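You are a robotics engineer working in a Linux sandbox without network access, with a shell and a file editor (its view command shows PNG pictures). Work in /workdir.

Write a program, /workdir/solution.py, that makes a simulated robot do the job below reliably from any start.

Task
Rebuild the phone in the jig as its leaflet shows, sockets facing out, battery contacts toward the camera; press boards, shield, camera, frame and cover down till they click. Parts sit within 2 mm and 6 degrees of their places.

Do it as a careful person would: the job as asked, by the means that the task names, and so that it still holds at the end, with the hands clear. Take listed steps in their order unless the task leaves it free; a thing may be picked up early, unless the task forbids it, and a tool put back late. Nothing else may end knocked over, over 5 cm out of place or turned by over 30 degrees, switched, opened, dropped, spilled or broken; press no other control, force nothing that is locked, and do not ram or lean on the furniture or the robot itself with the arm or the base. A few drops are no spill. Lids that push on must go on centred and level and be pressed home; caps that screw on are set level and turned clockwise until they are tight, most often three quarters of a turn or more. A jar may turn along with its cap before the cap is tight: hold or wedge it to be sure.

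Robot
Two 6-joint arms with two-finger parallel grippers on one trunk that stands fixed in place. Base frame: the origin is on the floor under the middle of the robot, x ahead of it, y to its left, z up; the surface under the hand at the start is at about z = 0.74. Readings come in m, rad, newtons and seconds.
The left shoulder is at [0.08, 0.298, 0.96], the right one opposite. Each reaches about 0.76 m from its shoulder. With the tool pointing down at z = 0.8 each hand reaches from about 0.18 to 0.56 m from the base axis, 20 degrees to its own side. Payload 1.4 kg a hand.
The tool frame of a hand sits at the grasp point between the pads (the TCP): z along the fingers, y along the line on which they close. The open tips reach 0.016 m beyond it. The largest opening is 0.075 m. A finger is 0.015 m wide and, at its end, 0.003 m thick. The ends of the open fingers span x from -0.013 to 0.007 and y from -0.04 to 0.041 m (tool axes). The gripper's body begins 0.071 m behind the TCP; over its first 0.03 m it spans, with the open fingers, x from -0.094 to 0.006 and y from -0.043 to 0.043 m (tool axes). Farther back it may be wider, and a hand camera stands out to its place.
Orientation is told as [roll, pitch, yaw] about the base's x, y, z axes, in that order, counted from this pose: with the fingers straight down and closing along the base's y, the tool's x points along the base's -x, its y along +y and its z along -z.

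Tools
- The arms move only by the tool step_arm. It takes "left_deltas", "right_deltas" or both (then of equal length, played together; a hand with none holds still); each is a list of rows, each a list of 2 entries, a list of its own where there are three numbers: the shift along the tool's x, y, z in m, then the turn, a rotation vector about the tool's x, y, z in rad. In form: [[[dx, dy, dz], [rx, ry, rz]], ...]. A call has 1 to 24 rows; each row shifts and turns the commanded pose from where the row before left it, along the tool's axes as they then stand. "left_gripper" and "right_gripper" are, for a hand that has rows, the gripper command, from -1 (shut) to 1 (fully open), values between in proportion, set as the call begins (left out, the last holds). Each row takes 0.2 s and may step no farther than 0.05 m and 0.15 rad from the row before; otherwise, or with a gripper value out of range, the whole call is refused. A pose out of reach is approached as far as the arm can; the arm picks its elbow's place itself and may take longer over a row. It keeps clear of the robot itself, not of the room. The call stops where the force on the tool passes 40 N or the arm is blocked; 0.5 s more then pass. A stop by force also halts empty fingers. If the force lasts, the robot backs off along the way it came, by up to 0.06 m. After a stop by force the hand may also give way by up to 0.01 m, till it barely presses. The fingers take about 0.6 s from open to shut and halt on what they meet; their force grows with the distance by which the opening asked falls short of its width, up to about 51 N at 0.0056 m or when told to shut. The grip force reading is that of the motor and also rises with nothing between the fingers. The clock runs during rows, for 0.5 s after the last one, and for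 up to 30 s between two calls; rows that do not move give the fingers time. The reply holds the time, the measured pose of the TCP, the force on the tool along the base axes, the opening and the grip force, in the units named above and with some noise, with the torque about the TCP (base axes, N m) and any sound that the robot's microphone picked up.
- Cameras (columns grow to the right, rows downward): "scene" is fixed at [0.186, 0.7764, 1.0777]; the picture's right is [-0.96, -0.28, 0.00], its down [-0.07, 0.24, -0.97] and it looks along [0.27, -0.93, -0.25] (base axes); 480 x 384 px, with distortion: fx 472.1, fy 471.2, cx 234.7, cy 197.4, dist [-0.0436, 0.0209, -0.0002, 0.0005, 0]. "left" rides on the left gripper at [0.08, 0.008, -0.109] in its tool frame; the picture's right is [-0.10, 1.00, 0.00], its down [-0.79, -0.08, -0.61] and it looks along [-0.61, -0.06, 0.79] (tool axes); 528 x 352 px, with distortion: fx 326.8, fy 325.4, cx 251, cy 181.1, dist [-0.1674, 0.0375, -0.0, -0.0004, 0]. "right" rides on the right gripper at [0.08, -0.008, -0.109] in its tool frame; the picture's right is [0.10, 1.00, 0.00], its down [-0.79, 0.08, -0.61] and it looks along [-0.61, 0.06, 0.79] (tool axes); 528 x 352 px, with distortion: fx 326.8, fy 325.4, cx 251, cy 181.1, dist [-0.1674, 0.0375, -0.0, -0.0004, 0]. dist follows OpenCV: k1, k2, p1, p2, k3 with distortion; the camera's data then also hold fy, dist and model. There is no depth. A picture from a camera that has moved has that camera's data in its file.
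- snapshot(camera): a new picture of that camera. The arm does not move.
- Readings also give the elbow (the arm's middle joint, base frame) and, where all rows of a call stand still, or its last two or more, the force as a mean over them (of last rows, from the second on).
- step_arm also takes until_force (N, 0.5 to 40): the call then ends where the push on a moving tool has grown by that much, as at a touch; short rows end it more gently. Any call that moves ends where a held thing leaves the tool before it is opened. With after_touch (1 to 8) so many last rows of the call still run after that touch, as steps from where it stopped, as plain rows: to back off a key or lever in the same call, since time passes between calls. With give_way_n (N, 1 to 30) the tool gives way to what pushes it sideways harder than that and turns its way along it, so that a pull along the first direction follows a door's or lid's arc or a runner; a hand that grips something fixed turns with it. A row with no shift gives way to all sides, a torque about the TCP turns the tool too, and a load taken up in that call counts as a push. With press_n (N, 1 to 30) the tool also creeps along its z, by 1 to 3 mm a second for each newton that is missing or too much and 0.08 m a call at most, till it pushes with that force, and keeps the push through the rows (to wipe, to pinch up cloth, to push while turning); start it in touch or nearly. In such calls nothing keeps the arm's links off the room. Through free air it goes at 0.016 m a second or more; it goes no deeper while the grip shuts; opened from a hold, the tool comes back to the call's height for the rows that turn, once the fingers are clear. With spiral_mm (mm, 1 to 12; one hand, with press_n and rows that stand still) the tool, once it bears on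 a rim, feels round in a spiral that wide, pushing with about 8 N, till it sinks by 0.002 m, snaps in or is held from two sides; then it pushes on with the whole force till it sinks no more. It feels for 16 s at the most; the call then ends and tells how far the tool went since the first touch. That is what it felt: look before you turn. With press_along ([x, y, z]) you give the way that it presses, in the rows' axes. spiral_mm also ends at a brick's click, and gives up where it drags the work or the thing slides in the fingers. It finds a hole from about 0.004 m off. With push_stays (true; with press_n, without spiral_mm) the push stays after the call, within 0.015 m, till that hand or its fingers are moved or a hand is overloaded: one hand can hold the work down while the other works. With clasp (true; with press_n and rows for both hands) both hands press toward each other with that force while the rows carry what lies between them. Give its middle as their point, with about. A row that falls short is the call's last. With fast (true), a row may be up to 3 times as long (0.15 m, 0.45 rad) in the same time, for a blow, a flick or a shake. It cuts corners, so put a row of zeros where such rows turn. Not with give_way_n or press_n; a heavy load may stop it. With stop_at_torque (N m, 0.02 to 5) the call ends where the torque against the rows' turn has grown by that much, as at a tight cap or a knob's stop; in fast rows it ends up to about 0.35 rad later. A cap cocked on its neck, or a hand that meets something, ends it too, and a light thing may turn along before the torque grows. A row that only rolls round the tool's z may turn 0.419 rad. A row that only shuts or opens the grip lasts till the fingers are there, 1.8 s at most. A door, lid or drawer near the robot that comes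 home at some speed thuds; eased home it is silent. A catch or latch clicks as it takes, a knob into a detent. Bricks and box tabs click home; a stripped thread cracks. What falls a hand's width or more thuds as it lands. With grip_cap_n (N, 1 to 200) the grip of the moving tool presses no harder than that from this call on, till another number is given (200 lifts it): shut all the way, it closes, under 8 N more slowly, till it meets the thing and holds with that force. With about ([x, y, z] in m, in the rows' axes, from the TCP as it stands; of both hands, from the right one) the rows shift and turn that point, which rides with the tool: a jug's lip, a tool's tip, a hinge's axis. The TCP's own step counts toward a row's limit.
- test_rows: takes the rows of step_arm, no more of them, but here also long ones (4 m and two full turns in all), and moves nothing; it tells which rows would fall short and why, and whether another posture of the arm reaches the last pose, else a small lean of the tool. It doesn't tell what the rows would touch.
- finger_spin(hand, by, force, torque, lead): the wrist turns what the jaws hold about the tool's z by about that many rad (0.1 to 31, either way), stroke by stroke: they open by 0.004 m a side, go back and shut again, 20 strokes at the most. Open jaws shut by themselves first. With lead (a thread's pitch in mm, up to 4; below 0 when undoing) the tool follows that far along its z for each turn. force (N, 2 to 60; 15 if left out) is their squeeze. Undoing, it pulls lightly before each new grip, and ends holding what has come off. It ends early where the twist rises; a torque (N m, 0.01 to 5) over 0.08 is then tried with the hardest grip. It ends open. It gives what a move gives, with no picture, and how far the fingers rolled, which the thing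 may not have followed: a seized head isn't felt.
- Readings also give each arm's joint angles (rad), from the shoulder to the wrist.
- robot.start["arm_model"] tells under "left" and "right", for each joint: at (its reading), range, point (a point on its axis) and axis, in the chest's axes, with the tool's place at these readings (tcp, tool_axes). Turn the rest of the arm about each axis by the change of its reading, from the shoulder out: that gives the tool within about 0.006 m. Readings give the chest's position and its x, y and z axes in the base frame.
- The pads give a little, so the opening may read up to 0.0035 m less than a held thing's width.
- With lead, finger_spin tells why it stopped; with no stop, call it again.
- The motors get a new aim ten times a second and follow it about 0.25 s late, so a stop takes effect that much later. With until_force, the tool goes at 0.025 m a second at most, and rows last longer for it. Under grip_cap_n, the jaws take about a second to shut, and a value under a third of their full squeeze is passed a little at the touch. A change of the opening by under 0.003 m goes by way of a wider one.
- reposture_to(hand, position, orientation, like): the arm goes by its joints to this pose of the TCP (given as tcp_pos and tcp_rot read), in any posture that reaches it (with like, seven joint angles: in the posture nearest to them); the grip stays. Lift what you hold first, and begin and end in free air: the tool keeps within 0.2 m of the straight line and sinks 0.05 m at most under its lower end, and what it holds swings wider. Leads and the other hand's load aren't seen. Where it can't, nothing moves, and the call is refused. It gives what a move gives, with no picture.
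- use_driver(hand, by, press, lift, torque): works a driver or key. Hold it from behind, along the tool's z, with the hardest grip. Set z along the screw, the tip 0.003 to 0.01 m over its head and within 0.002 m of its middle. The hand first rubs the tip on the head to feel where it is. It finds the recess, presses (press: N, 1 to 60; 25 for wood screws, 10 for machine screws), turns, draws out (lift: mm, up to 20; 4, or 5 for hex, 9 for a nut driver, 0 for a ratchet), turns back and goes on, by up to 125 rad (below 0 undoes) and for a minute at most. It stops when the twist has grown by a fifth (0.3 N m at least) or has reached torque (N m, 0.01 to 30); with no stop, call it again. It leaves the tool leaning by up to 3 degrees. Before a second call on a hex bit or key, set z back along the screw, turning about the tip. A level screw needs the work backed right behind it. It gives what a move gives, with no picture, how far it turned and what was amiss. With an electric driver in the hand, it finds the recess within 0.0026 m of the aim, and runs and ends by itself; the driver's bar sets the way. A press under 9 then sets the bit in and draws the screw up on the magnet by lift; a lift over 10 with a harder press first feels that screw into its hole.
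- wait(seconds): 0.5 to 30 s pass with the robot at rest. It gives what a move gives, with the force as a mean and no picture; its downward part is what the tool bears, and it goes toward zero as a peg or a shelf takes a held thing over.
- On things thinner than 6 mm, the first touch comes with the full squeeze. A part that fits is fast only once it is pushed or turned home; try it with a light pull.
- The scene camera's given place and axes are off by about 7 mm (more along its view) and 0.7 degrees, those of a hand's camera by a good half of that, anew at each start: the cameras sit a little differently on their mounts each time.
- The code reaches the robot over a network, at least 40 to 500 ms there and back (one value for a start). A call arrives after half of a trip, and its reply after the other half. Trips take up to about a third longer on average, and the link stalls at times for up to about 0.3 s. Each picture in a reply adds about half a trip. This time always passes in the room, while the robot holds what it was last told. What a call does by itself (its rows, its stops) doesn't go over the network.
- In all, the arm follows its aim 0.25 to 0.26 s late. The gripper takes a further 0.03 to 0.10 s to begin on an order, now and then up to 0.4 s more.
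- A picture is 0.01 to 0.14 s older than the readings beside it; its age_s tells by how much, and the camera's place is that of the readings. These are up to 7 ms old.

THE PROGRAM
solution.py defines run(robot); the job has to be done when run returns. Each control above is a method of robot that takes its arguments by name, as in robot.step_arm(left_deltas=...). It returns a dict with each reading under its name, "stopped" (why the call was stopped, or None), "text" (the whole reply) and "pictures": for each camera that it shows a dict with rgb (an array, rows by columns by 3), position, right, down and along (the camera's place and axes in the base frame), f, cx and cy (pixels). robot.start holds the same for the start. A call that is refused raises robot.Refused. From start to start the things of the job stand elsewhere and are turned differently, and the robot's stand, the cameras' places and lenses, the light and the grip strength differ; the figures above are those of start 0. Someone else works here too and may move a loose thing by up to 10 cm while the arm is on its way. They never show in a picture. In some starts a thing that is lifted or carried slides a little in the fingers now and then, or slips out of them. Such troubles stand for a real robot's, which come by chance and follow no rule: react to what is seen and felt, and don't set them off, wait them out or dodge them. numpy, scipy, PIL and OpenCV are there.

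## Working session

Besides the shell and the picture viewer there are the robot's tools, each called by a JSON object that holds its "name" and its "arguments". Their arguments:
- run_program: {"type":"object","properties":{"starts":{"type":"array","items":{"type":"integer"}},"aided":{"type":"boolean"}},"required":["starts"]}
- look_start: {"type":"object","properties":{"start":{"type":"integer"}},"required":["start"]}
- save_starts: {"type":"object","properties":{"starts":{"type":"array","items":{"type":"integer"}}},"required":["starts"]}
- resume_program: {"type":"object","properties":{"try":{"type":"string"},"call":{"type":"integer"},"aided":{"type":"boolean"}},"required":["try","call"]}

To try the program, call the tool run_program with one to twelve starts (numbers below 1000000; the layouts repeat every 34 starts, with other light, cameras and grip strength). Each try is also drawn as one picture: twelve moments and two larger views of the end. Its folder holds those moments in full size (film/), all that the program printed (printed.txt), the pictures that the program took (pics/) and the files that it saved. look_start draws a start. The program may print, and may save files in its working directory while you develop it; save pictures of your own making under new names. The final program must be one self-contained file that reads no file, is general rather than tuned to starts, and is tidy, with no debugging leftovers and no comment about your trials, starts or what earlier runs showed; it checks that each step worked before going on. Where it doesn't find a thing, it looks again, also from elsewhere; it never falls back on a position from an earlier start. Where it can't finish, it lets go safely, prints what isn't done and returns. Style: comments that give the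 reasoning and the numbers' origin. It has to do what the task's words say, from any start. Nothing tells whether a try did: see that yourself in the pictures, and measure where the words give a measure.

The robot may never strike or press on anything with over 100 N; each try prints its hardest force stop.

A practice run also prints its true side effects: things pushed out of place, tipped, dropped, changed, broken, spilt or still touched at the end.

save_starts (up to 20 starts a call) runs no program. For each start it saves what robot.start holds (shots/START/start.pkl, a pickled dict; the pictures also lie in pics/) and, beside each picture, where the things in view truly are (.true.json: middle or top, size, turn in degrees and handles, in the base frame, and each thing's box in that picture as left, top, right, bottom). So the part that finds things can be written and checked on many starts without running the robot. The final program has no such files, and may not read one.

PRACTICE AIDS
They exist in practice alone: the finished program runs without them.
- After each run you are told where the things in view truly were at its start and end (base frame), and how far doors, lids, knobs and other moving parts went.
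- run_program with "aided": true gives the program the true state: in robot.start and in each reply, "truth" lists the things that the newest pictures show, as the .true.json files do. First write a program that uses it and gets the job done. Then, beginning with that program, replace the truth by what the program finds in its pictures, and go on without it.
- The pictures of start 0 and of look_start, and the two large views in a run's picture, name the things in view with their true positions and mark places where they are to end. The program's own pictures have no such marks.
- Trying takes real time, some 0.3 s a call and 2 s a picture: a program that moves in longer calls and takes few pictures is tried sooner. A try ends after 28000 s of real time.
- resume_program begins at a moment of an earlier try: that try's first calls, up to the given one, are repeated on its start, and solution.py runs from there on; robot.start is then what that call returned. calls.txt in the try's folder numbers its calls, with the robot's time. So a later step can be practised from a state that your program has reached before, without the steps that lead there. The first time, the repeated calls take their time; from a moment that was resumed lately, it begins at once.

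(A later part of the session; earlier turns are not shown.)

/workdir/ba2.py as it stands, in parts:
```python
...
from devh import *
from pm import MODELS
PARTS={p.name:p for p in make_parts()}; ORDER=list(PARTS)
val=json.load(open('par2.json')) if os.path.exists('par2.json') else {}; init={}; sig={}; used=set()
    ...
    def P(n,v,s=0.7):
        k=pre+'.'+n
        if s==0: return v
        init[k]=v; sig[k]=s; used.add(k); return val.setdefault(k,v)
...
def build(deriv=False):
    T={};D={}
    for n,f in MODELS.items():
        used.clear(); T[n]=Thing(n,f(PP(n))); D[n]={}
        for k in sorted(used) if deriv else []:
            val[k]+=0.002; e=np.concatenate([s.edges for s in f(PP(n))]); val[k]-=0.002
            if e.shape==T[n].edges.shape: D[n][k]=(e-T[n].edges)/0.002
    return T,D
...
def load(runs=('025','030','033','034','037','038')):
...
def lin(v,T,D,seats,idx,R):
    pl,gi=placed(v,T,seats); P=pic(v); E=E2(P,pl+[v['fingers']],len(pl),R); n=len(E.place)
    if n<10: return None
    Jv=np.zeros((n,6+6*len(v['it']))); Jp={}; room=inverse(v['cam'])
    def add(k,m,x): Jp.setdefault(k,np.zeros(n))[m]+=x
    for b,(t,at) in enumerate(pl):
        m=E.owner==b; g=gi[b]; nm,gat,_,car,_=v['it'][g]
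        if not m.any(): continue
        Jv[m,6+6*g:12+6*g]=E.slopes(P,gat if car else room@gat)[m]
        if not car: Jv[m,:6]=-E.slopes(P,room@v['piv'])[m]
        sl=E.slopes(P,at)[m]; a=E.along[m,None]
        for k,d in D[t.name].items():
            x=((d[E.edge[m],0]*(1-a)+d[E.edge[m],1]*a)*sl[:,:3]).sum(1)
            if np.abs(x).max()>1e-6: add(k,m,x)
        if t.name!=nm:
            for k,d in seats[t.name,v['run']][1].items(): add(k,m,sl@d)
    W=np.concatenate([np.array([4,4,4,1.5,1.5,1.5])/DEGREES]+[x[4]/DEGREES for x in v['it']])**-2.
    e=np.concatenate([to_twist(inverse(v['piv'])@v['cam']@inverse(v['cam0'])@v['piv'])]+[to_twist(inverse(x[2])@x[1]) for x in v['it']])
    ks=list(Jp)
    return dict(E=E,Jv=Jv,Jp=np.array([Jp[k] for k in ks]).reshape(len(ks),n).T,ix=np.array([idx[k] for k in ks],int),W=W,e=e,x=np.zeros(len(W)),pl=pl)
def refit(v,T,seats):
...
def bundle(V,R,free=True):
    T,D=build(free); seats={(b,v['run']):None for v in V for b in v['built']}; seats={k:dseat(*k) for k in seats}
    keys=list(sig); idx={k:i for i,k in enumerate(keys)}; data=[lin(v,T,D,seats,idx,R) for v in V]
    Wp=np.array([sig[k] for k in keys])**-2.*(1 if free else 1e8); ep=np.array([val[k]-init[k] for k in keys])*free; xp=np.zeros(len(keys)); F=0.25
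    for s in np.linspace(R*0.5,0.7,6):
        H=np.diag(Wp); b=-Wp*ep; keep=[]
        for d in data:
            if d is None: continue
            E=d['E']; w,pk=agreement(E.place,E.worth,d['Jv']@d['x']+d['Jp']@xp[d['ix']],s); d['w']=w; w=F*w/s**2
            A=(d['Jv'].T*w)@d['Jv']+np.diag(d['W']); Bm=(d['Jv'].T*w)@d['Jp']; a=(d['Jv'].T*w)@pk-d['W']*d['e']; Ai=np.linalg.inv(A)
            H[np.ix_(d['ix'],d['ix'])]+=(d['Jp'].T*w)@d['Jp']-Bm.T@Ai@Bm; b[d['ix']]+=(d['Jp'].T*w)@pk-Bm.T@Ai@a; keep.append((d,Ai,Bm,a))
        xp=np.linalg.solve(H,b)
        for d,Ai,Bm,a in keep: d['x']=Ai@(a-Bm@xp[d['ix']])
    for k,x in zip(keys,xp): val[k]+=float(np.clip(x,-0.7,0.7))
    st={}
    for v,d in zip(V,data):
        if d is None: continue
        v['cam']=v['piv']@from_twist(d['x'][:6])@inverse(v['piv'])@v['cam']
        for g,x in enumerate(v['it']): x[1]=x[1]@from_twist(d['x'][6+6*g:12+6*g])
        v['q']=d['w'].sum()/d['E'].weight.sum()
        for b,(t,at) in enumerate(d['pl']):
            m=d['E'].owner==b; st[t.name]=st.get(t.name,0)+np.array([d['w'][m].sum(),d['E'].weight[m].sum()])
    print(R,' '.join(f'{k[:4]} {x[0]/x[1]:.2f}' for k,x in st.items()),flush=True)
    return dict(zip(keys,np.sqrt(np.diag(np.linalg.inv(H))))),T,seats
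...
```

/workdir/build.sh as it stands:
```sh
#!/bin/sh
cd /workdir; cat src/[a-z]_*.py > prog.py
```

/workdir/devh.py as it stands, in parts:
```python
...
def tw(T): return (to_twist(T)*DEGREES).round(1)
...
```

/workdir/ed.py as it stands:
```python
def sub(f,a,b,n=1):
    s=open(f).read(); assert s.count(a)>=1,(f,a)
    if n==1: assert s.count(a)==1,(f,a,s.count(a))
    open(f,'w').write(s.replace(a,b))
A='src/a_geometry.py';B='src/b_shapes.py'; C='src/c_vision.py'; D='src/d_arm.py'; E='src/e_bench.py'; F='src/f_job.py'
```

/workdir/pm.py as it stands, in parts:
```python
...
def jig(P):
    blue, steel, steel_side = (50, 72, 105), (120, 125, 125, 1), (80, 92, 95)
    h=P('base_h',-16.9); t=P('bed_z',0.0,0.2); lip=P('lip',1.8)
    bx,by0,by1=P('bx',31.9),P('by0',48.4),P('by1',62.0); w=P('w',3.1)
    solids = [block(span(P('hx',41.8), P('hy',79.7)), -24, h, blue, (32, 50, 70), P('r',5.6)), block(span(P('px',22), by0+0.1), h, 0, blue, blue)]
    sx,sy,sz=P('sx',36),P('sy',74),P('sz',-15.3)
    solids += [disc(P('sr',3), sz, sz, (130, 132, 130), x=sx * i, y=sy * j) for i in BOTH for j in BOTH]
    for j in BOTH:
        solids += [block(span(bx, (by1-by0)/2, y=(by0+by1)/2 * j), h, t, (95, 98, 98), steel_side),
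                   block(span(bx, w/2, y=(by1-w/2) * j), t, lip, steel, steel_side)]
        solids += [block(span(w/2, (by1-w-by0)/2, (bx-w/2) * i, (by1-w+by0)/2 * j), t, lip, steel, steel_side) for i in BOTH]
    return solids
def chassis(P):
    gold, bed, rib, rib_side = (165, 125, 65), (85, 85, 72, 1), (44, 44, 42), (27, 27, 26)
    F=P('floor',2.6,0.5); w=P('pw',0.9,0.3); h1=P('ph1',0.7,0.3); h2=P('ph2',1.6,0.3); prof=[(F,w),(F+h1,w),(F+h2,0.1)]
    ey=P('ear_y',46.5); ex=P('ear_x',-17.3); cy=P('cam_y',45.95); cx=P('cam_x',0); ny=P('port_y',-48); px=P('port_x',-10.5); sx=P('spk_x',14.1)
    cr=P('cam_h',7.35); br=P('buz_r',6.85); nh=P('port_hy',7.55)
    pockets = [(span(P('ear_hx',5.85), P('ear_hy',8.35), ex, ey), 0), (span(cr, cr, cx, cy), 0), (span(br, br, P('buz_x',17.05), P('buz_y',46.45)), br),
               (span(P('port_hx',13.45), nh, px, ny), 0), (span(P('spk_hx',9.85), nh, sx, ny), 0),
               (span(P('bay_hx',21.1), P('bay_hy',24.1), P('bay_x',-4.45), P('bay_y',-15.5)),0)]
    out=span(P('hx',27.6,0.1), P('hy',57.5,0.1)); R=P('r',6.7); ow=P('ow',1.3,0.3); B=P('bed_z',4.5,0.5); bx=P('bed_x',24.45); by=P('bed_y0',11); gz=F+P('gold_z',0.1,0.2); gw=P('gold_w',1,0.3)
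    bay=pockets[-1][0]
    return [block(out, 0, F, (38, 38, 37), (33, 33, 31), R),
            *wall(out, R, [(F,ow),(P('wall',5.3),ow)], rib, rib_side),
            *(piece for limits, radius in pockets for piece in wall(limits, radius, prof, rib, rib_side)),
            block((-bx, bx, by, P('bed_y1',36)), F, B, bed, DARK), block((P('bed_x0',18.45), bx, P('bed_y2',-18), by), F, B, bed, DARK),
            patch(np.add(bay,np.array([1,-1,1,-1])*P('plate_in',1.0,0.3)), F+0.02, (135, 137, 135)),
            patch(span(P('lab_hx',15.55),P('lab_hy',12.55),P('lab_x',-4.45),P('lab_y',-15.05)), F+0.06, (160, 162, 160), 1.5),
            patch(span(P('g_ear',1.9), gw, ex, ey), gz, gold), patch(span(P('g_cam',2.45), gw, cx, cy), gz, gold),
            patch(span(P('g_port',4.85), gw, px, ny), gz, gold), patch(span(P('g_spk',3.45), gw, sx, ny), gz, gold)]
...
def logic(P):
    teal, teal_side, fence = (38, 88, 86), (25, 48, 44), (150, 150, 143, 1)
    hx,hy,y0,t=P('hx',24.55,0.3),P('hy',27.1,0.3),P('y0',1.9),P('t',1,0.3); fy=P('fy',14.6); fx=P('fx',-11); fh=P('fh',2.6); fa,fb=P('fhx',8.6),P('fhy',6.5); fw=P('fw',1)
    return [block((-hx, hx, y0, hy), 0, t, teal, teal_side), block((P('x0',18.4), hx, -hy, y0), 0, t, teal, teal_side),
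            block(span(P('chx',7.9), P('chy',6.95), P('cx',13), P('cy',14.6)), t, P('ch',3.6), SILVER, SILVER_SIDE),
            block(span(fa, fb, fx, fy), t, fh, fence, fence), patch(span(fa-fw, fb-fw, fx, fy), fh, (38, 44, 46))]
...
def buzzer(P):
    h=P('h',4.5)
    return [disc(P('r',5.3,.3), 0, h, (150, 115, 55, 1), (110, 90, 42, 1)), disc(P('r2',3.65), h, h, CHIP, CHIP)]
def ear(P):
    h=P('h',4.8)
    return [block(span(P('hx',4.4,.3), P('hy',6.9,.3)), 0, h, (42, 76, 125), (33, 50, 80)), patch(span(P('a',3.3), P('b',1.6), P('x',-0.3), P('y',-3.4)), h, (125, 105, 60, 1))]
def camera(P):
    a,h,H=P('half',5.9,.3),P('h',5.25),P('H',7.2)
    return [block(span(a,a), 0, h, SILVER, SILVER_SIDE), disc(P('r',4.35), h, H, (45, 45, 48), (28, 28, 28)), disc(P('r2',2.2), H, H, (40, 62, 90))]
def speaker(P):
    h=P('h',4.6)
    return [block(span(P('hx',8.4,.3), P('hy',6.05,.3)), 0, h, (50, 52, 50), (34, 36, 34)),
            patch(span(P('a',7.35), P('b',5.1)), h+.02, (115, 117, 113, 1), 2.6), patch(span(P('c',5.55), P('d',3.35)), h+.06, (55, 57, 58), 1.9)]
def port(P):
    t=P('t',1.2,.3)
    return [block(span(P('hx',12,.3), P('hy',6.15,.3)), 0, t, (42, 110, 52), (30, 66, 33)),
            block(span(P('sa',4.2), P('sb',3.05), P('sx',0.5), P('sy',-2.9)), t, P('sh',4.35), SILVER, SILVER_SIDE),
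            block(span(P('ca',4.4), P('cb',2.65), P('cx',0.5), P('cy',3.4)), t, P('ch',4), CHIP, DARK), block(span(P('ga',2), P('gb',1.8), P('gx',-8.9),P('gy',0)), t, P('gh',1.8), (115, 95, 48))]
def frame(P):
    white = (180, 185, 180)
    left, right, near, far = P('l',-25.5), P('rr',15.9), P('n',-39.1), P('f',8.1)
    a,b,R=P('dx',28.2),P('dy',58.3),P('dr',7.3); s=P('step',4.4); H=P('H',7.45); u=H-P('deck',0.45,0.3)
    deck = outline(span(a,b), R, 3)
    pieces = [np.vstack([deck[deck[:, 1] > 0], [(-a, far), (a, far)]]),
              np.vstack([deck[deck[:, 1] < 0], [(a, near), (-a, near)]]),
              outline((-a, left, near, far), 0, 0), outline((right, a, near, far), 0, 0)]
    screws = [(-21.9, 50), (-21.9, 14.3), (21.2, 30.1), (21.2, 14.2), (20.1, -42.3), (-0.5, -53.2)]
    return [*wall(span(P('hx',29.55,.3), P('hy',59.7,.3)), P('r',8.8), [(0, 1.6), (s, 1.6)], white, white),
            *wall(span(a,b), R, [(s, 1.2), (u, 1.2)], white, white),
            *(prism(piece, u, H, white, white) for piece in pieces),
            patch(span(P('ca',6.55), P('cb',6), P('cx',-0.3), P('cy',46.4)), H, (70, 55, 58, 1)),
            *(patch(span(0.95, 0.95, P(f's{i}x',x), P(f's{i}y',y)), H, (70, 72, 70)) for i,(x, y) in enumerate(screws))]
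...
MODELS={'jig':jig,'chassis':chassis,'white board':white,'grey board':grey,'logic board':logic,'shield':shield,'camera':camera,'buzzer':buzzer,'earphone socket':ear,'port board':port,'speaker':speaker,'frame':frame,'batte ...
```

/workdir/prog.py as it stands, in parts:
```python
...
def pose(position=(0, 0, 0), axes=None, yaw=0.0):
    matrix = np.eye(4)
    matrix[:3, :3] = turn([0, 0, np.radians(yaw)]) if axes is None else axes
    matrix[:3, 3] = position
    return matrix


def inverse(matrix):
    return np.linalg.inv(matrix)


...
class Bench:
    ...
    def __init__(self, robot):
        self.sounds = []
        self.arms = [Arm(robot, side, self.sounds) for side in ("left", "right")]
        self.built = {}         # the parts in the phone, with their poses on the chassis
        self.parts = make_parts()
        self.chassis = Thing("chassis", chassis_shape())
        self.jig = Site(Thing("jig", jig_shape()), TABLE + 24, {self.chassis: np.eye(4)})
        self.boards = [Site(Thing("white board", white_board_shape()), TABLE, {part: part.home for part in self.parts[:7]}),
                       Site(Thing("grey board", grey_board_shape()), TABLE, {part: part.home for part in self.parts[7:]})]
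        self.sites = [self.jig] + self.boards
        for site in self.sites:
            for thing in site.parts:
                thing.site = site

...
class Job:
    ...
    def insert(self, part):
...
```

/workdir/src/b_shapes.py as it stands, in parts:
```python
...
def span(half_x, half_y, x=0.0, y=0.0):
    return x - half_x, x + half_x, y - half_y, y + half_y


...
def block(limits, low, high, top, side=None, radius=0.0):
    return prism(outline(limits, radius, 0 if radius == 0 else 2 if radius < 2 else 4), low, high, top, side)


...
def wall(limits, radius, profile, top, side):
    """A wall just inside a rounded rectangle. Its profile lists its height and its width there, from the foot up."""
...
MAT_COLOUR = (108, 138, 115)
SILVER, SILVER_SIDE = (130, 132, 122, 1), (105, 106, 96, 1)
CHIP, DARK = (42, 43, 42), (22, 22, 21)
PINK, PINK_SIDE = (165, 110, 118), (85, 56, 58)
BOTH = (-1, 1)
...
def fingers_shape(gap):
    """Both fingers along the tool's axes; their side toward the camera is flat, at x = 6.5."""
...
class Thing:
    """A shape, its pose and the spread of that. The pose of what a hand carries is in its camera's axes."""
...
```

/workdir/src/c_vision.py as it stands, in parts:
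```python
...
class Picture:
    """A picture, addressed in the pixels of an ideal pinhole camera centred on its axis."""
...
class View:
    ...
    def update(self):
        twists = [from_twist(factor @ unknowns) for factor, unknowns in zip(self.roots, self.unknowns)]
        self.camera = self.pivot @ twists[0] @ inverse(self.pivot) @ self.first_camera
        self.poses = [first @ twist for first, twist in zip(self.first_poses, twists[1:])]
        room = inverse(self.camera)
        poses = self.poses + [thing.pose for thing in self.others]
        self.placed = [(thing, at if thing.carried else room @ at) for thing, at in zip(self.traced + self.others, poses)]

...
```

```bash
cd /workdir; python3 - <<'E'
from ed import *
sub(B,"SILVER, SILVER_SIDE = (130, 132, 122, 1), (105, 106, 96, 1)","SILVER, SILVER_SIDE = (134, 132, 118, 1), (66, 70, 62, 1)")
sub(B,"PINK, PINK_SIDE = (165, 110, 118), (85, 56, 58)","PINK, PINK_SIDE = (205, 140, 144), (115, 76, 75)")
M='pm.py'
sub(M,"(95, 98, 98), steel_side)","(62, 63, 59), steel_side)")
sub(M,"blue, steel, steel_side = (50, 72, 105), (120, 125, 125, 1), (80, 92, 95)","blue, steel, steel_side = (50, 68, 92), (120, 122, 115, 1), (75, 84, 84)")
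sub(M,"gold, bed, rib, rib_side = (165, 125, 65), (85, 85, 72, 1), (44, 44, 42), (27, 27, 26)","gold, bed, rib, rib_side = (160, 128, 70), (62, 62, 52), (43, 43, 39), (24, 24, 21)")
sub(M,"""[block(out, 0, F, (38, 38, 37), (33, 33, 31), R),
            *wall(out, R, [(F,ow),(P('wall',5.3),ow)], rib, rib_side),""","""[block(out, 0, F, (39, 38, 35), rib_side, R),
            *wall(span(P('hx2',27.3), P('hy2',57.4)), P('r2',6.5), [(F,ow),(P('wall',4.8),ow)], rib, rib_side),""")
sub(M,"teal, teal_side, fence = (38, 88, 86), (25, 48, 44), (150, 150, 143, 1)","teal, teal_side, fence = (42, 78, 72), (34, 60, 54), (150, 150, 140, 1)")
sub(M,"P('t',1,0.3); fy","P('t',1,0.05); fy")
sub(M,"(150, 115, 55, 1), (110, 90, 42, 1)","(140, 112, 60, 1), (80, 65, 31, 1)")
sub(M,"(42, 76, 125), (33, 50, 80))","(50, 82, 126), (34, 51, 75))")
sub(M,"(42, 110, 52), (30, 66, 33))","(44, 96, 47), (40, 76, 40))")
sub(M,"(50, 52, 50), (34, 36, 34))","(40, 41, 37), (33, 33, 29))")
sub(M,"(115, 117, 113, 1), 2.6","(130, 130, 120, 1), 2.6")
sub(M,"(40, 62, 90))]","(50, 58, 68))]")
sub(M,"white = (180, 185, 180)","white = (165, 171, 162)")
sub(M,"P('ow',1.3,0.3)","P('ow',1.2,0.1)")
sub('ba2.py',"from pm import MODELS\n","from pm import MODELS\n")
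E
./build.sh; rm par2.json; time python3 ba2.py 5 4 4 r 3 3 3 2.5
```

```text
309
5.0 whit 0.62 logi 0.59 shie 0.67 came 0.53 buzz 0.62 earp 0.66 port 0.55 spea 0.86 jig 0.50 chas 0.57 grey 0.55 fram 0.70 batt 0.74 cove 0.72
4.0 whit 0.63 logi 0.61 shie 0.72 came 0.55 buzz 0.66 earp 0.68 port 0.58 spea 0.87 jig 0.51 chas 0.60 grey 0.55 fram 0.56 batt 0.75 cove 0.72
4.0 whit 0.64 logi 0.62 shie 0.73 came 0.55 buzz 0.66 earp 0.68 port 0.61 spea 0.87 jig 0.50 chas 0.60 grey 0.56 fram 0.57 batt 0.75 cove 0.72
3.0 whit 0.64 logi 0.63 shie 0.74 came 0.56 buzz 0.67 earp 0.68 port 0.62 spea 0.87 jig 0.51 chas 0.60 grey 0.56 fram 0.58 batt 0.76 cove 0.72
3.0 whit 0.64 logi 0.63 shie 0.74 came 0.56 buzz 0.68 earp 0.69 port 0.63 spea 0.87 jig 0.51 chas 0.60 grey 0.56 fram 0.58 batt 0.75 cove 0.72
3.0 whit 0.64 logi 0.63 shie 0.74 came 0.56 buzz 0.67 earp 0.68 port 0.63 spea 0.87 jig 0.51 chas 0.60 grey 0.56 fram 0.58 batt 0.75 cove 0.72
2.5 whit 0.64 logi 0.63 shie 0.74 came 0.56 buzz 0.68 earp 0.69 port 0.63 spea 0.87 jig 0.51 chas 0.60 grey 0.56 fram 0.58 batt 0.76 cove 0.72
JIG base_h=-16.94 bed_z=0.44(+0.4) lip=0.89(-0.9) bx=32.18(+0.3) by0=47.59(-0.8) by1=61.77 w=3.35(+0.3) hx=41.65 hy=79.97(+0.3) r=5.50 px=22.00? sx=36.04 sy=74.24 sz=-15.41 sr=3.07
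CHASSIS floor=2.63 pw=1.06 ph1=0.53 ph2=1.86(+0.3) ear_y=47.31(+0.8) ear_x=-17.77(-0.5) cam_y=47.14(+1.2) cam_x=-0.04 port_y=-47.21(+0.8) port_x=-10.48 spk_x=14.18 cam_h=7.44 buz_r=7.21(+0.4) port_hy=7.53 ear_hx=6.06 ear_hy=8.76(+0.4) buz_x=17.40(+0.3) buz_y=47.62(+1.2) port_hx=13.63 spk_hx=10.12(+0.3) bay_hx=21.28 bay_hy=24.34 bay_x=-4.46 bay_y=-15.12(+0.4) hx=27.60 hy=57.50 r=6.23(-0.5)? ow=0.67(-0.5) bed_z=4.56 bed_x=24.37 bed_y0=11.56(+0.6) gold_z=-0.22(-0.3) gold_w=1.03 hx2=26.93(-0.4) hy2=57.74(+0.3) r2=6.31 wall=4.38(-0.4) bed_y1=35.25(-0.7)? bed_x0=19.20(+0.8) bed_y2=-18.78(-0.8) plate_in=1.06 lab_hx=15.62 lab_hy=12.64 lab_x=-4.45 lab_y=-14.65(+0.4) g_ear=1.92 g_cam=2.50? g_port=4.94 g_spk=3.49
WHITE BOARD h=5.52 half=84.62 r=5.51 p0hx=2.94 p0hy=4.21(-0.3) top14=13.45(-0.6) p1hx=3.36 p1hy=3.19 p2hx=5.90(+0.3) p2hy=3.63(-0.4) p3hx=6.37(+0.3) p3hy=4.12(-0.5) top12=13.20(+1.2) p4hx=3.89 p4hy=3.78 p5hx=8.44 p5hy=3.73 p6hx=16.89 p6hy=7.09(-1.2) p6x=-46.05 p6y=54.38(+0.4) p7hx=1.92 p7hy=5.76 p7x=-24.52 p7y=29.24(+0.4)
GREY BOARD h=5.53? hx=84.73 hy=99.75? r=5.82? phx=14.92 phy=12.05?
LOGIC BOARD hx=24.67 hy=27.11 y0=2.20(+0.3) t=0.61(-0.4) fy=15.00(+0.4) fx=-11.08 fh=2.32(-0.3) fhx=8.39 fhy=6.08(-0.4) fw=0.62(-0.4) x0=18.58 chx=8.06 chy=7.38(+0.4) cx=13.17 cy=15.14(+0.5) ch=2.75(-0.9)
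SHIELD h=2.61 hx=10.30 hy=8.40 dx=3.52 dy=-4.26
CAMERA half=5.93 h=5.10 H=7.09 r=4.29 r2=2.34
BUZZER h=4.36 r=5.34 r2=3.63
EARPHONE SOCKET h=4.64 hx=4.36 hy=6.91 a=3.35 b=1.72 x=-0.35 y=-3.12(+0.3)
PORT BOARD t=0.94(-0.3) hx=12.04 hy=6.34 sa=4.42 sb=3.62(+0.6) sx=0.54 sy=-2.89 sh=3.84(-0.5) ca=4.37 cb=2.56 cx=0.44 cy=3.48 ch=3.87 ga=1.79 gb=1.80 gx=-8.61(+0.3) gy=0.22 gh=2.26(+0.5)
SPEAKER h=4.61 hx=8.32 hy=6.05 a=7.36 b=5.10 c=5.48 d=3.29
FRAME l=-25.25 rr=16.02 n=-39.01 f=8.23? dx=27.74(-0.5) dy=57.75(-0.5) dr=6.59(-0.7)? step=3.58(-0.8) H=7.82(+0.4) deck=0.70(+0.3) hx=29.74 hy=59.58 r=8.79 ca=6.67 cb=5.76 cx=0.06(+0.4) cy=46.24 s0x=-21.50(+0.4)? s0y=49.59(-0.4)? s1x=-21.49(+0.4)? s1y=14.05(-0.3)? s2x=21.42? s2y=29.87? s3x=21.43 s3y=14.06? s4x=20.39(+0.3) s4y=-42.28 s5x=-0.08(+0.4) s5y=-53.14
BATTERY h=6.02 hx=19.72 hy=22.64 a=18.75 b=-22.19 c=-17.15 d=11.64 e=-2.03 f=6.25 g=-17.12? i=-5.87 j=19.14 k=22.79?
COVER h=4.63(+0.3) a=5.42 hx=29.27 hy=59.50 r=8.77 x=0.01 y=46.93(+0.4)? fr=1.53(-0.3)? fx=11.11? fy=46.89?
SEAT logic board.dz=0.00 logic board.x=0.02 logic board.y=9.22 shield.dz=-0.14 shield.x=-11.03 shield.y=24.11(+0.5) camera.dz=0.23 camera.x=0.04 camera.y=46.55(+0.4) buzzer.z=3.31(-0.7) buzzer.x=17.13 buzzer.y=47.07(+0.6)? earphone socket.dz=0.19? earphone socket.x=-17.64(-0.5)? earphone socket.y=46.79? port board.dz=0.49(+0.5) port board.x=-10.51 port board.y=-47.92 speaker.dz=0.19? speaker.x=14.05 speaker.y=-47.79? frame.z=1.67(-0.3) frame.x=0.09 frame.y=-0.01? battery.dz=0.07? battery.x=-4.32(+0.3)? battery.y=-15.44?
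RUN 025buzzer.a=-2.14(-2.1)? 025buzzer.b=4.90(+4.9)? 025port board.c=0.40(+0.4)? 034buzzer.a=2.98(+3.0)? 034buzzer.b=-3.12(-3.1)? 034port board.c=0.40(+0.4)? 034frame.c=-0.25(-0.3) 038shield.a=0.38(+0.4) 038buzzer.a=4.90(+4.9)? 038buzzer.b=-0.82(-0.8)? 038port board.c=0.47(+0.5)?
real	7m5.070s
user	6m52.253s
sys	0m11.822s
```

```bash
cd /workdir; python3 - <<'E'
import pickle,numpy as np,ba
from ba import *
import __main__; __main__.View=ba.View
for f in ('jigV2','whiteV3','greyV2'):
    V=pickle.load(open(f+'.pkl','rb')); print(f,len(V),sorted(vars(V[0].P)))
    for v in V[:60]:
        g=v.groups[0]; print('  ',np.round(np.linalg.inv(g[0])[:3,3]),[[n for n,_ in g[2]] for g in v.groups][:3],end=';')
    print()
E
sed -n 1,40p vis.py | grep -n 'class Picture' ; grep -n -A14 'class Picture' vis.py
```

```text
jigV2 19 ['cam', 'centre', 'dist', 'f', 'pose', 'reading', 'rgb', 'run', 'scale', 'truth']
   [-18. -40.  75.] [['chassis', 'jig'], ['fp', 'fm']];   [  8. -70. 116.] [['chassis', 'jig'], ['fp', 'fm']];   [-11.  69. 191.] [['chassis', 'jig'], ['fp', 'fm']];   [ -32. -134.   57.] [['chassis', 'jig'], ['fp', 'fm']];   [ -17. -134.   97.] [['chassis', 'jig'], ['fp', 'fm']];   [ -19. -130.  122.] [['chassis', 'jig'], ['fp', 'fm']];   [-87. -92. 119.] [['chassis', 'jig'], ['fp', 'fm']];   [-113.  -36.   97.] [['chassis', 'jig'], ['fp', 'fm']];   [-100.  -28.  140.] [['chassis', 'jig'], ['fp', 'fm']];   [-50.  24. 161.] [['chassis', 'jig'], ['fp', 'fm']];   [-13.   5. 178.] [['chassis', 'jig'], ['fp', 'fm']];   [ 10. -40. 200.] [['chassis', 'jig'], ['fp', 'fm']];   [  56. -120.   99.] [['chassis', 'jig'], ['fp', 'fm']];   [  6. -97. 116.] [['chassis', 'jig'], ['fp', 'fm']];   [ 79. -61. 127.] [['chassis', 'jig'], ['fp', 'fm']];   [89.  5. 83.] [['chassis', 'jig'], ['fp',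 'fm']];   [ 83.   9. 142.] [['chassis', 'jig'], ['fp', 'fm']];   [ 32.  27. 173.] [['chassis', 'jig'], ['fp', 'fm']];   [-39. -10. 174.] [['chassis', 'jig'], ['fp', 'fm']];
whiteV3 19 ['cam', 'centre', 'dist', 'f', 'pose', 'reading', 'rgb', 'run', 'scale', 'truth']
   [-40. -59.  86.] [['white', 'ear', 'buzzer', 'speaker', 'logic', 'shield', 'camera', 'port'], ['fp', 'fm']];   [-46. -37. 160.] [['white', 'ear', 'buzzer', 'speaker', 'logic', 'shield', 'camera', 'port'], ['fp', 'fm']];   [-112.   -7.  117.] [['white', 'ear', 'buzzer', 'speaker', 'logic', 'shield', 'camera', 'port'], ['fp', 'fm']];   [  1.  24. 185.] [['white', 'ear', 'buzzer', 'speaker', 'logic', 'shield', 'camera', 'port'], ['fp', 'fm']];   [52. 19. 90.] [['white', 'ear', 'buzzer', 'speaker', 'logic', 'shield', 'camera', 'port'], ['fp', 'fm']];   [ 21. -36. 160.] [['white', 'ear', 'buzzer', 'speaker', 'shield', 'camera', 'port'], ['fp', 'fm'], ['logic']];   [-48.  -9. 120.] [['white', 'ear', 'buzzer', 'speaker', 'shield', 'camera', 'port'], ['fp', 'fm'], ['logic']];   [ 70.  23. 185.] [['white', 'ear', 'buzzer', 'speaker', 'shield', 'camera', 'port'], ['fp', 'fm'], ['logic']];   [119.  19.  90.] [['white', 'ear', 'buzzer', 'speaker', 'shield', 'camera', 'port'], ['fp', 'fm'], ['logic']];   [ -37. -126.   77.] [['white', 'ear', 'buzzer', 'speaker', 'shield', 'camera', 'port'], ['fp', 'fm'], ['logic']];   [ -45. -101.  159.] [['white', 'ear', 'buzzer', 'speaker', 'shield', 'camera', 'port'], ['fp', 'fm'], ['logic']];   [-111.  -72.  119.] [['white', 'ear', 'buzzer', 'speaker', 'shield', 'camera', 'port'], ['fp', 'fm'], ['logic']];   [  1. -40. 186.] [['white', 'ear', 'buzzer', 'speaker', 'shield', 'camera', 'port'], ['fp', 'fm'], ['logic']];   [ 53. -45.  91.] [['white', 'ear', 'buzzer', 'speaker', 'shield',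 'camera', 'port'], ['fp', 'fm'], ['logic']];   [  17. -129.   79.] [['white', 'ear', 'buzzer', 'speaker', 'shield', 'camera', 'port'], ['fp', 'fm'], ['logic']];   [  14. -102.  160.] [['white', 'ear', 'buzzer', 'speaker', 'shield', 'camera', 'port'], ['fp', 'fm'], ['logic']];   [-54. -72. 121.] [['white', 'ear', 'buzzer', 'speaker', 'shield', 'camera', 'port'], ['fp', 'fm'], ['logic']];   [ 61. -42. 185.] [['white', 'ear', 'buzzer', 'speaker', 'shield', 'camera', 'port'], ['fp', 'fm'], ['logic']];   [112. -46.  94.] [['white', 'ear', 'buzzer', 'speaker', 'shield', 'camera', 'port'], ['fp', 'fm'], ['logic']];
greyV2 26 ['cam', 'centre', 'dist', 'f', 'pose', 'reading', 'rgb', 'run', 'scale', 'truth']
   [-26. -73.  79.] [['grey', 'frame', 'cover', 'battery'], ['fp', 'fm']];   [-33. -64. 126.] [['grey', 'frame', 'cover', 'battery'], ['fp', 'fm']];   [ 38. -31. 134.] [['grey', 'frame', 'cover', 'battery'], ['fp', 'fm']];   [ -7.  58. 181.] [['grey', 'frame', 'cover', 'battery'], ['fp', 'fm']];   [-79.  22. 186.] [['grey', 'frame', 'cover', 'battery'], ['fp', 'fm']];   [ 57. -68. 124.] [['grey', 'frame', 'battery'], ['fp', 'fm'], ['cover']];   [127. -33. 134.] [['grey', 'frame', 'battery'], ['fp', 'fm'], ['cover']];   [131.  34. 149.] [['grey', 'frame', 'battery'], ['fp', 'fm'], ['cover']];   [ 85.  53. 175.] [['grey', 'frame', 'battery'], ['fp', 'fm'], ['cover']];   [ 13.  22. 197.] [['grey', 'frame', 'battery'], ['fp', 'fm'], ['cover']];   [  14. -177.   74.] [['grey', 'frame', 'battery'], ['fp', 'fm'], ['cover']];   [  12. -170.  125.] [['grey', 'frame', 'battery'], ['fp', 'fm'], ['cover']];   [  13. -149.  164.] [['grey', 'frame', 'battery'], ['fp', 'fm'], ['cover']];   [  87. -133.  129.] [['grey', 'frame', 'battery'], ['fp', 'fm'], ['cover']];   [ 93. -74.  92.] [['grey',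 'frame', 'battery'], ['fp', 'fm'], ['cover']];   [ 88. -69. 150.] [['grey', 'frame', 'battery'], ['fp', 'fm'], ['cover']];   [ 39. -47. 182.] [['grey', 'frame', 'battery'], ['fp', 'fm'], ['cover']];   [-29. -95. 195.] [['grey', 'frame', 'battery'], ['fp', 'fm'], ['cover']];   [-39. -71. 129.] [['grey', 'frame', 'cover', 'battery'], ['fp', 'fm']];   [-37. -52. 169.] [['grey', 'frame', 'cover', 'battery'], ['fp', 'fm']];   [ 38.  34. 142.] [['grey', 'frame', 'cover', 'battery'], ['fp', 'fm']];   [ 47. -84.  74.] [['grey', 'frame', 'cover', 'battery'], ['fp', 'fm']];   [ 56. -55. 167.] [['grey', 'frame', 'cover', 'battery'], ['fp', 'fm']];   [124. -35. 126.] [['grey', 'frame', 'cover', 'battery'], ['fp', 'fm']];   [   7. -175.  127.] [['grey', 'frame', 'cover', 'battery'], ['fp', 'fm']];   [  10. -156.  167.] [['grey', 'frame', 'cover', 'battery'], ['fp', 'fm']];
91:class Picture:
92-    """A picture, addressed in the pixels of an ideal pinhole camera centred on its axis."""
93-
94-    def __init__(self, data):
95-        self.rgb = np.asarray(data["rgb"], np.float32)
96-        self.f = data["f"]
97-        self.scale = np.array([data["f"], data.get("fy", data["f"])])
98-        self.centre = np.array([data["cx"], data["cy"]])
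99-        self.dist = data.get("dist", np.zeros(5))
100-        axes = np.array([data["right"], data["down"], data["along"]]).T
101-        self.pose = pose(1000 * np.array(data["position"]), Rotation.from_matrix(axes).as_matrix())
102-
103-    def pixels(self, uv):
104-        k1, k2, p1, p2, k3 = self.dist
105-        x, y = uv[..., 0] / self.f, uv[..., 1] / self.f
```

```bash
cd /workdir; python3 - <<'E'
import pickle,numpy as np,ba,__main__
__main__.View=ba.View
O={f:pickle.load(open(f+'.pkl','rb')) for f in ('jigV2','whiteV3','greyV2')}
from ba2 import *
V=[v for v in pickle.load(open('V2.pkl','rb')) if v['run']!='old']
N={'ear':'earphone socket','logic':'logic board','port':'port board','white':'white board','grey':'grey board'}
for f,L in O.items():
    for i,o in enumerate(L):
        P=Picture.__new__(Picture); P.__dict__.update({k:getattr(o.P,k) for k in('centre','dist','f','pose','scale')}); P.rgb=o.P.rgb.astype(np.uint8)
        cam=inverse(o.groups[0][0]); it=[]; I=np.eye(4)
        if i==0: print([(n,tw(off)) for g in o.groups for n,off in g[2]])
        for g in o.groups:
            for n,off in g[2]:
                n=N.get(n,n); at=cam@g[0]@off
                if n=='fp': F=Thing('fingers',fingers_shape(2*abs(off[1,3]) if abs(off[1,3])>3 else 75)); F.carried=True; fingers=(F,g[0])
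                elif n=='fm': pass
                elif n in('jig','white board','grey board'): it.insert(0,[n,I,I,False,np.zeros(6)+1e-4])
                elif n=='chassis': it.append([n,I,I,False,np.array([.9,.9,.08,.15,.15,.6])])
                elif g is o.groups[0]: it.append([n,PARTS[n].home,PARTS[n].home,False,np.array([.7,.7,.1,.2,.2,1.5])])
                else: it.append([n,at,at,False,np.array([2,2,2,3,3,3.])])
        V.append(dict(f=f'{f}/{i:03d}.pkl',run='old',P=P,cam=cam,cam0=cam,piv=pose((cam@fingers[1])[:3,3]),it=it,built=[],fingers=fingers))
T,_=build()
for v in V:
    if v['run']=='old': refit(v,T,{})
pickle.dump(V,open('V2.pkl','wb'))
from ed import *
sub('ba2.py',"d['w']=w; w=F*w/s**2","d['w']=w; w=F*d['k']*w/s**2")
sub('ba2.py',"return dict(E=E,","return dict(k=4 if v['run']=='old' else 1,E=E,")
E
time python3 ba2.py 4 3 3 2.5
```

```text
[('chassis', array([0., 0., 0., 0., 0., 0.])), ('jig', array([0., 0., 0., 0., 0., 0.])), ('fp', array([ 0. , 37.5,  0. ,  0. ,  0. ,  0. ])), ('fm', array([  0. , -37.5,   0. ,   0. ,   0. ,   0. ]))]
[('white', array([0., 0., 0., 0., 0., 0.])), ('ear', array([-56., -14.,  14.,   0.,   0.,   0.])), ('buzzer', array([ 40., -14.,  14.,   0.,   0.,   0.])), ('speaker', array([ 22., -60.,  14.,   0.,   0.,   0.])), ('logic', array([-46. ,  39.5,  14. ,   0. ,   0. ,   0. ])), ('shield', array([34., 56., 12.,  0.,  0.,  0.])), ('camera', array([ -8., -14.,  14.,   0.,   0.,   0.])), ('port', array([-42., -60.,  14.,   0.,   0.,   0.])), ('fp', array([ 0. , 37.5,  0. ,  0. ,  0. ,  0. ])), ('fm', array([  0. , -37.5,   0. ,   0. ,   0. ,   0. ]))]
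[('grey', array([0., 0., 0., 0., 0., 0.])), ('frame', array([-46.,  27.,  11.,   0.,   0.,   0.])), ('cover', array([46., 25., 12.,  0.,  0.,  0.])), ('battery', array([  0., -76.,  14.,   0.,   0.,  90.])), ('fp', array([ 0. , 37.5,  0. ,  0. ,  0. ,  0. ])), ('fm', array([  0. , -37.5,   0. ,   0. ,   0. ,   0. ]))]
373
4.0 whit 0.65 logi 0.59 shie 0.71 came 0.54 buzz 0.67 earp 0.68 port 0.60 spea 0.85 jig 0.51 chas 0.57 grey 0.53 fram 0.60 batt 0.77 cove 0.74
3.0 whit 0.66 logi 0.54 shie 0.72 came 0.55 buzz 0.68 earp 0.68 port 0.62 spea 0.86 jig 0.52 chas 0.56 grey 0.53 fram 0.60 batt 0.77 cove 0.74
3.0 whit 0.66 logi 0.56 shie 0.72 came 0.55 buzz 0.68 earp 0.68 port 0.62 spea 0.86 jig 0.52 chas 0.56 grey 0.53 fram 0.60 batt 0.77 cove 0.74
2.5 whit 0.66 logi 0.58 shie 0.73 came 0.55 buzz 0.68 earp 0.68 port 0.62 spea 0.86 jig 0.52 chas 0.56 grey 0.53 fram 0.60 batt 0.77 cove 0.74
JIG base_h=-16.95 bed_z=0.72(+0.7) lip=1.26(-0.5) bx=32.08 by0=47.88(-0.5) by1=62.06 w=3.35 hx=41.75 hy=79.84 r=5.53 px=22.00? sx=36.06 sy=74.13 sz=-15.37 sr=3.05
CHASSIS floor=2.95(+0.3) pw=0.95 ph1=0.41(-0.3) ph2=1.92(+0.3) ear_y=46.71 ear_x=-17.47 cam_y=46.63(+0.7) cam_x=0.04 port_y=-47.46(+0.5) port_x=-10.37 spk_x=14.11 cam_h=7.54 buz_r=7.17(+0.3) port_hy=7.60 ear_hx=6.08 ear_hy=9.04(+0.7) buz_x=17.26 buz_y=47.15(+0.7) port_hx=13.55 spk_hx=10.08 bay_hx=21.08 bay_hy=24.21 bay_x=-4.43 bay_y=-15.51 hx=27.52 hy=57.51 r=6.20(-0.5)? ow=0.62(-0.6) bed_z=4.87(+0.4) bed_x=24.73(+0.3) bed_y0=11.03 gold_z=-0.18(-0.3) gold_w=1.07 hx2=26.88(-0.4) hy2=57.68(+0.3) r2=6.15(-0.4) wall=4.57 bed_y1=35.81 bed_x0=18.59 bed_y2=-19.00(-1.0) plate_in=0.95 lab_hx=15.57 lab_hy=12.60 lab_x=-4.41 lab_y=-14.96 g_ear=1.88 g_cam=2.48 g_port=4.89 g_spk=3.48
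WHITE BOARD h=5.58 half=84.56 r=5.56 p0hx=2.83 p0hy=4.36 top14=13.49(-0.5) p1hx=3.31 p1hy=3.33 p2hx=5.79 p2hy=3.85 p3hx=6.33 p3hy=4.19(-0.4) top12=13.23(+1.2) p4hx=3.86 p4hy=3.81 p5hx=8.39 p5hy=3.80 p6hx=16.89 p6hy=7.09(-1.2) p6x=-46.05 p6y=54.33(+0.3) p7hx=1.85 p7hy=5.89 p7x=-24.55 p7y=29.16(+0.4)
GREY BOARD h=5.55(+0.3) hx=84.67 hy=99.83 r=5.69? phx=14.88 phy=11.39(-0.6)
LOGIC BOARD hx=24.60 hy=27.20 y0=2.16(+0.3) t=0.62(-0.4) fy=14.93(+0.3) fx=-11.11 fh=2.29(-0.3) fhx=8.24(-0.4) fhy=6.01(-0.5) fw=0.45(-0.6) x0=18.48 chx=8.01 chy=7.08 cx=13.02 cy=14.89(+0.3) ch=2.98(-0.6)
SHIELD h=2.60 hx=10.26 hy=8.33 dx=3.50 dy=-4.29
CAMERA half=5.91 h=5.12 H=7.10 r=4.33 r2=2.33
BUZZER h=4.39 r=5.36 r2=3.63
EARPHONE SOCKET h=4.68 hx=4.39 hy=6.90 a=3.41 b=1.66 x=-0.42 y=-3.26
PORT BOARD t=0.90(-0.3) hx=12.07 hy=6.36 sa=4.41 sb=3.57(+0.5) sx=0.52 sy=-3.08 sh=3.94(-0.4) ca=4.41 cb=2.70 cx=0.43 cy=3.42 ch=3.85 ga=1.77 gb=1.79 gx=-8.60(+0.3) gy=0.09 gh=2.33(+0.5)
SPEAKER h=4.63 hx=8.35 hy=6.07 a=7.34 b=5.08 c=5.52 d=3.33
FRAME l=-25.33 rr=16.17(+0.3) n=-39.32 f=8.27 dx=27.63(-0.6) dy=57.92(-0.4) dr=6.74(-0.6) step=3.51(-0.9) H=7.77(+0.3) deck=0.93(+0.5) hx=29.74 hy=59.82 r=8.81 ca=6.59 cb=6.01 cx=-0.01(+0.3) cy=46.16 s0x=-21.53(+0.4) s0y=49.65(-0.3) s1x=-21.50(+0.4) s1y=13.95(-0.4) s2x=21.41 s2y=29.82(-0.3) s3x=21.42 s3y=13.98 s4x=20.38(+0.3) s4y=-42.51 s5x=-0.07(+0.4) s5y=-53.39
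BATTERY h=6.05 hx=19.70 hy=22.75 a=18.73 b=-22.29 c=-17.28 d=11.59 e=-2.07 f=6.13 g=-17.13 i=-5.89 j=19.01 k=22.65
COVER h=4.74(+0.4) a=5.33 hx=29.25 hy=59.37 r=8.60(-0.4) x=0.08 y=46.43 fr=1.89 fx=11.15 fy=46.56
SEAT logic board.dz=0.04 logic board.x=0.06 logic board.y=9.02 shield.dz=-0.19 shield.x=-10.99 shield.y=23.80 camera.dz=0.11 camera.x=0.05 camera.y=46.34 buzzer.z=3.43(-0.6) buzzer.x=17.13 buzzer.y=46.97(+0.5)? earphone socket.dz=0.08? earphone socket.x=-17.60(-0.5)? earphone socket.y=46.57? port board.dz=0.46(+0.5) port board.x=-10.47 port board.y=-48.05 speaker.dz=0.19? speaker.x=14.02 speaker.y=-47.99? frame.z=1.98 frame.x=0.18 frame.y=-0.03? battery.dz=0.02? battery.x=-4.34(+0.3)? battery.y=-15.60?
RUN 025logic board.c=-0.26(-0.3) 025buzzer.a=-2.10(-2.1)? 025buzzer.b=5.12(+5.1)? 025port board.c=0.39(+0.4)? 034buzzer.a=2.96(+3.0)? 034buzzer.b=-3.01(-3.0)? 034port board.c=0.46(+0.5)? 038logic board.a=-0.33(-0.3) 038shield.a=0.44(+0.4) 038buzzer.a=6.13(+6.1)? 038buzzer.b=-0.74(-0.7)? 038port board.c=0.46(+0.5)?
real	1m56.404s
user	1m53.375s
sys	0m1.599s
```

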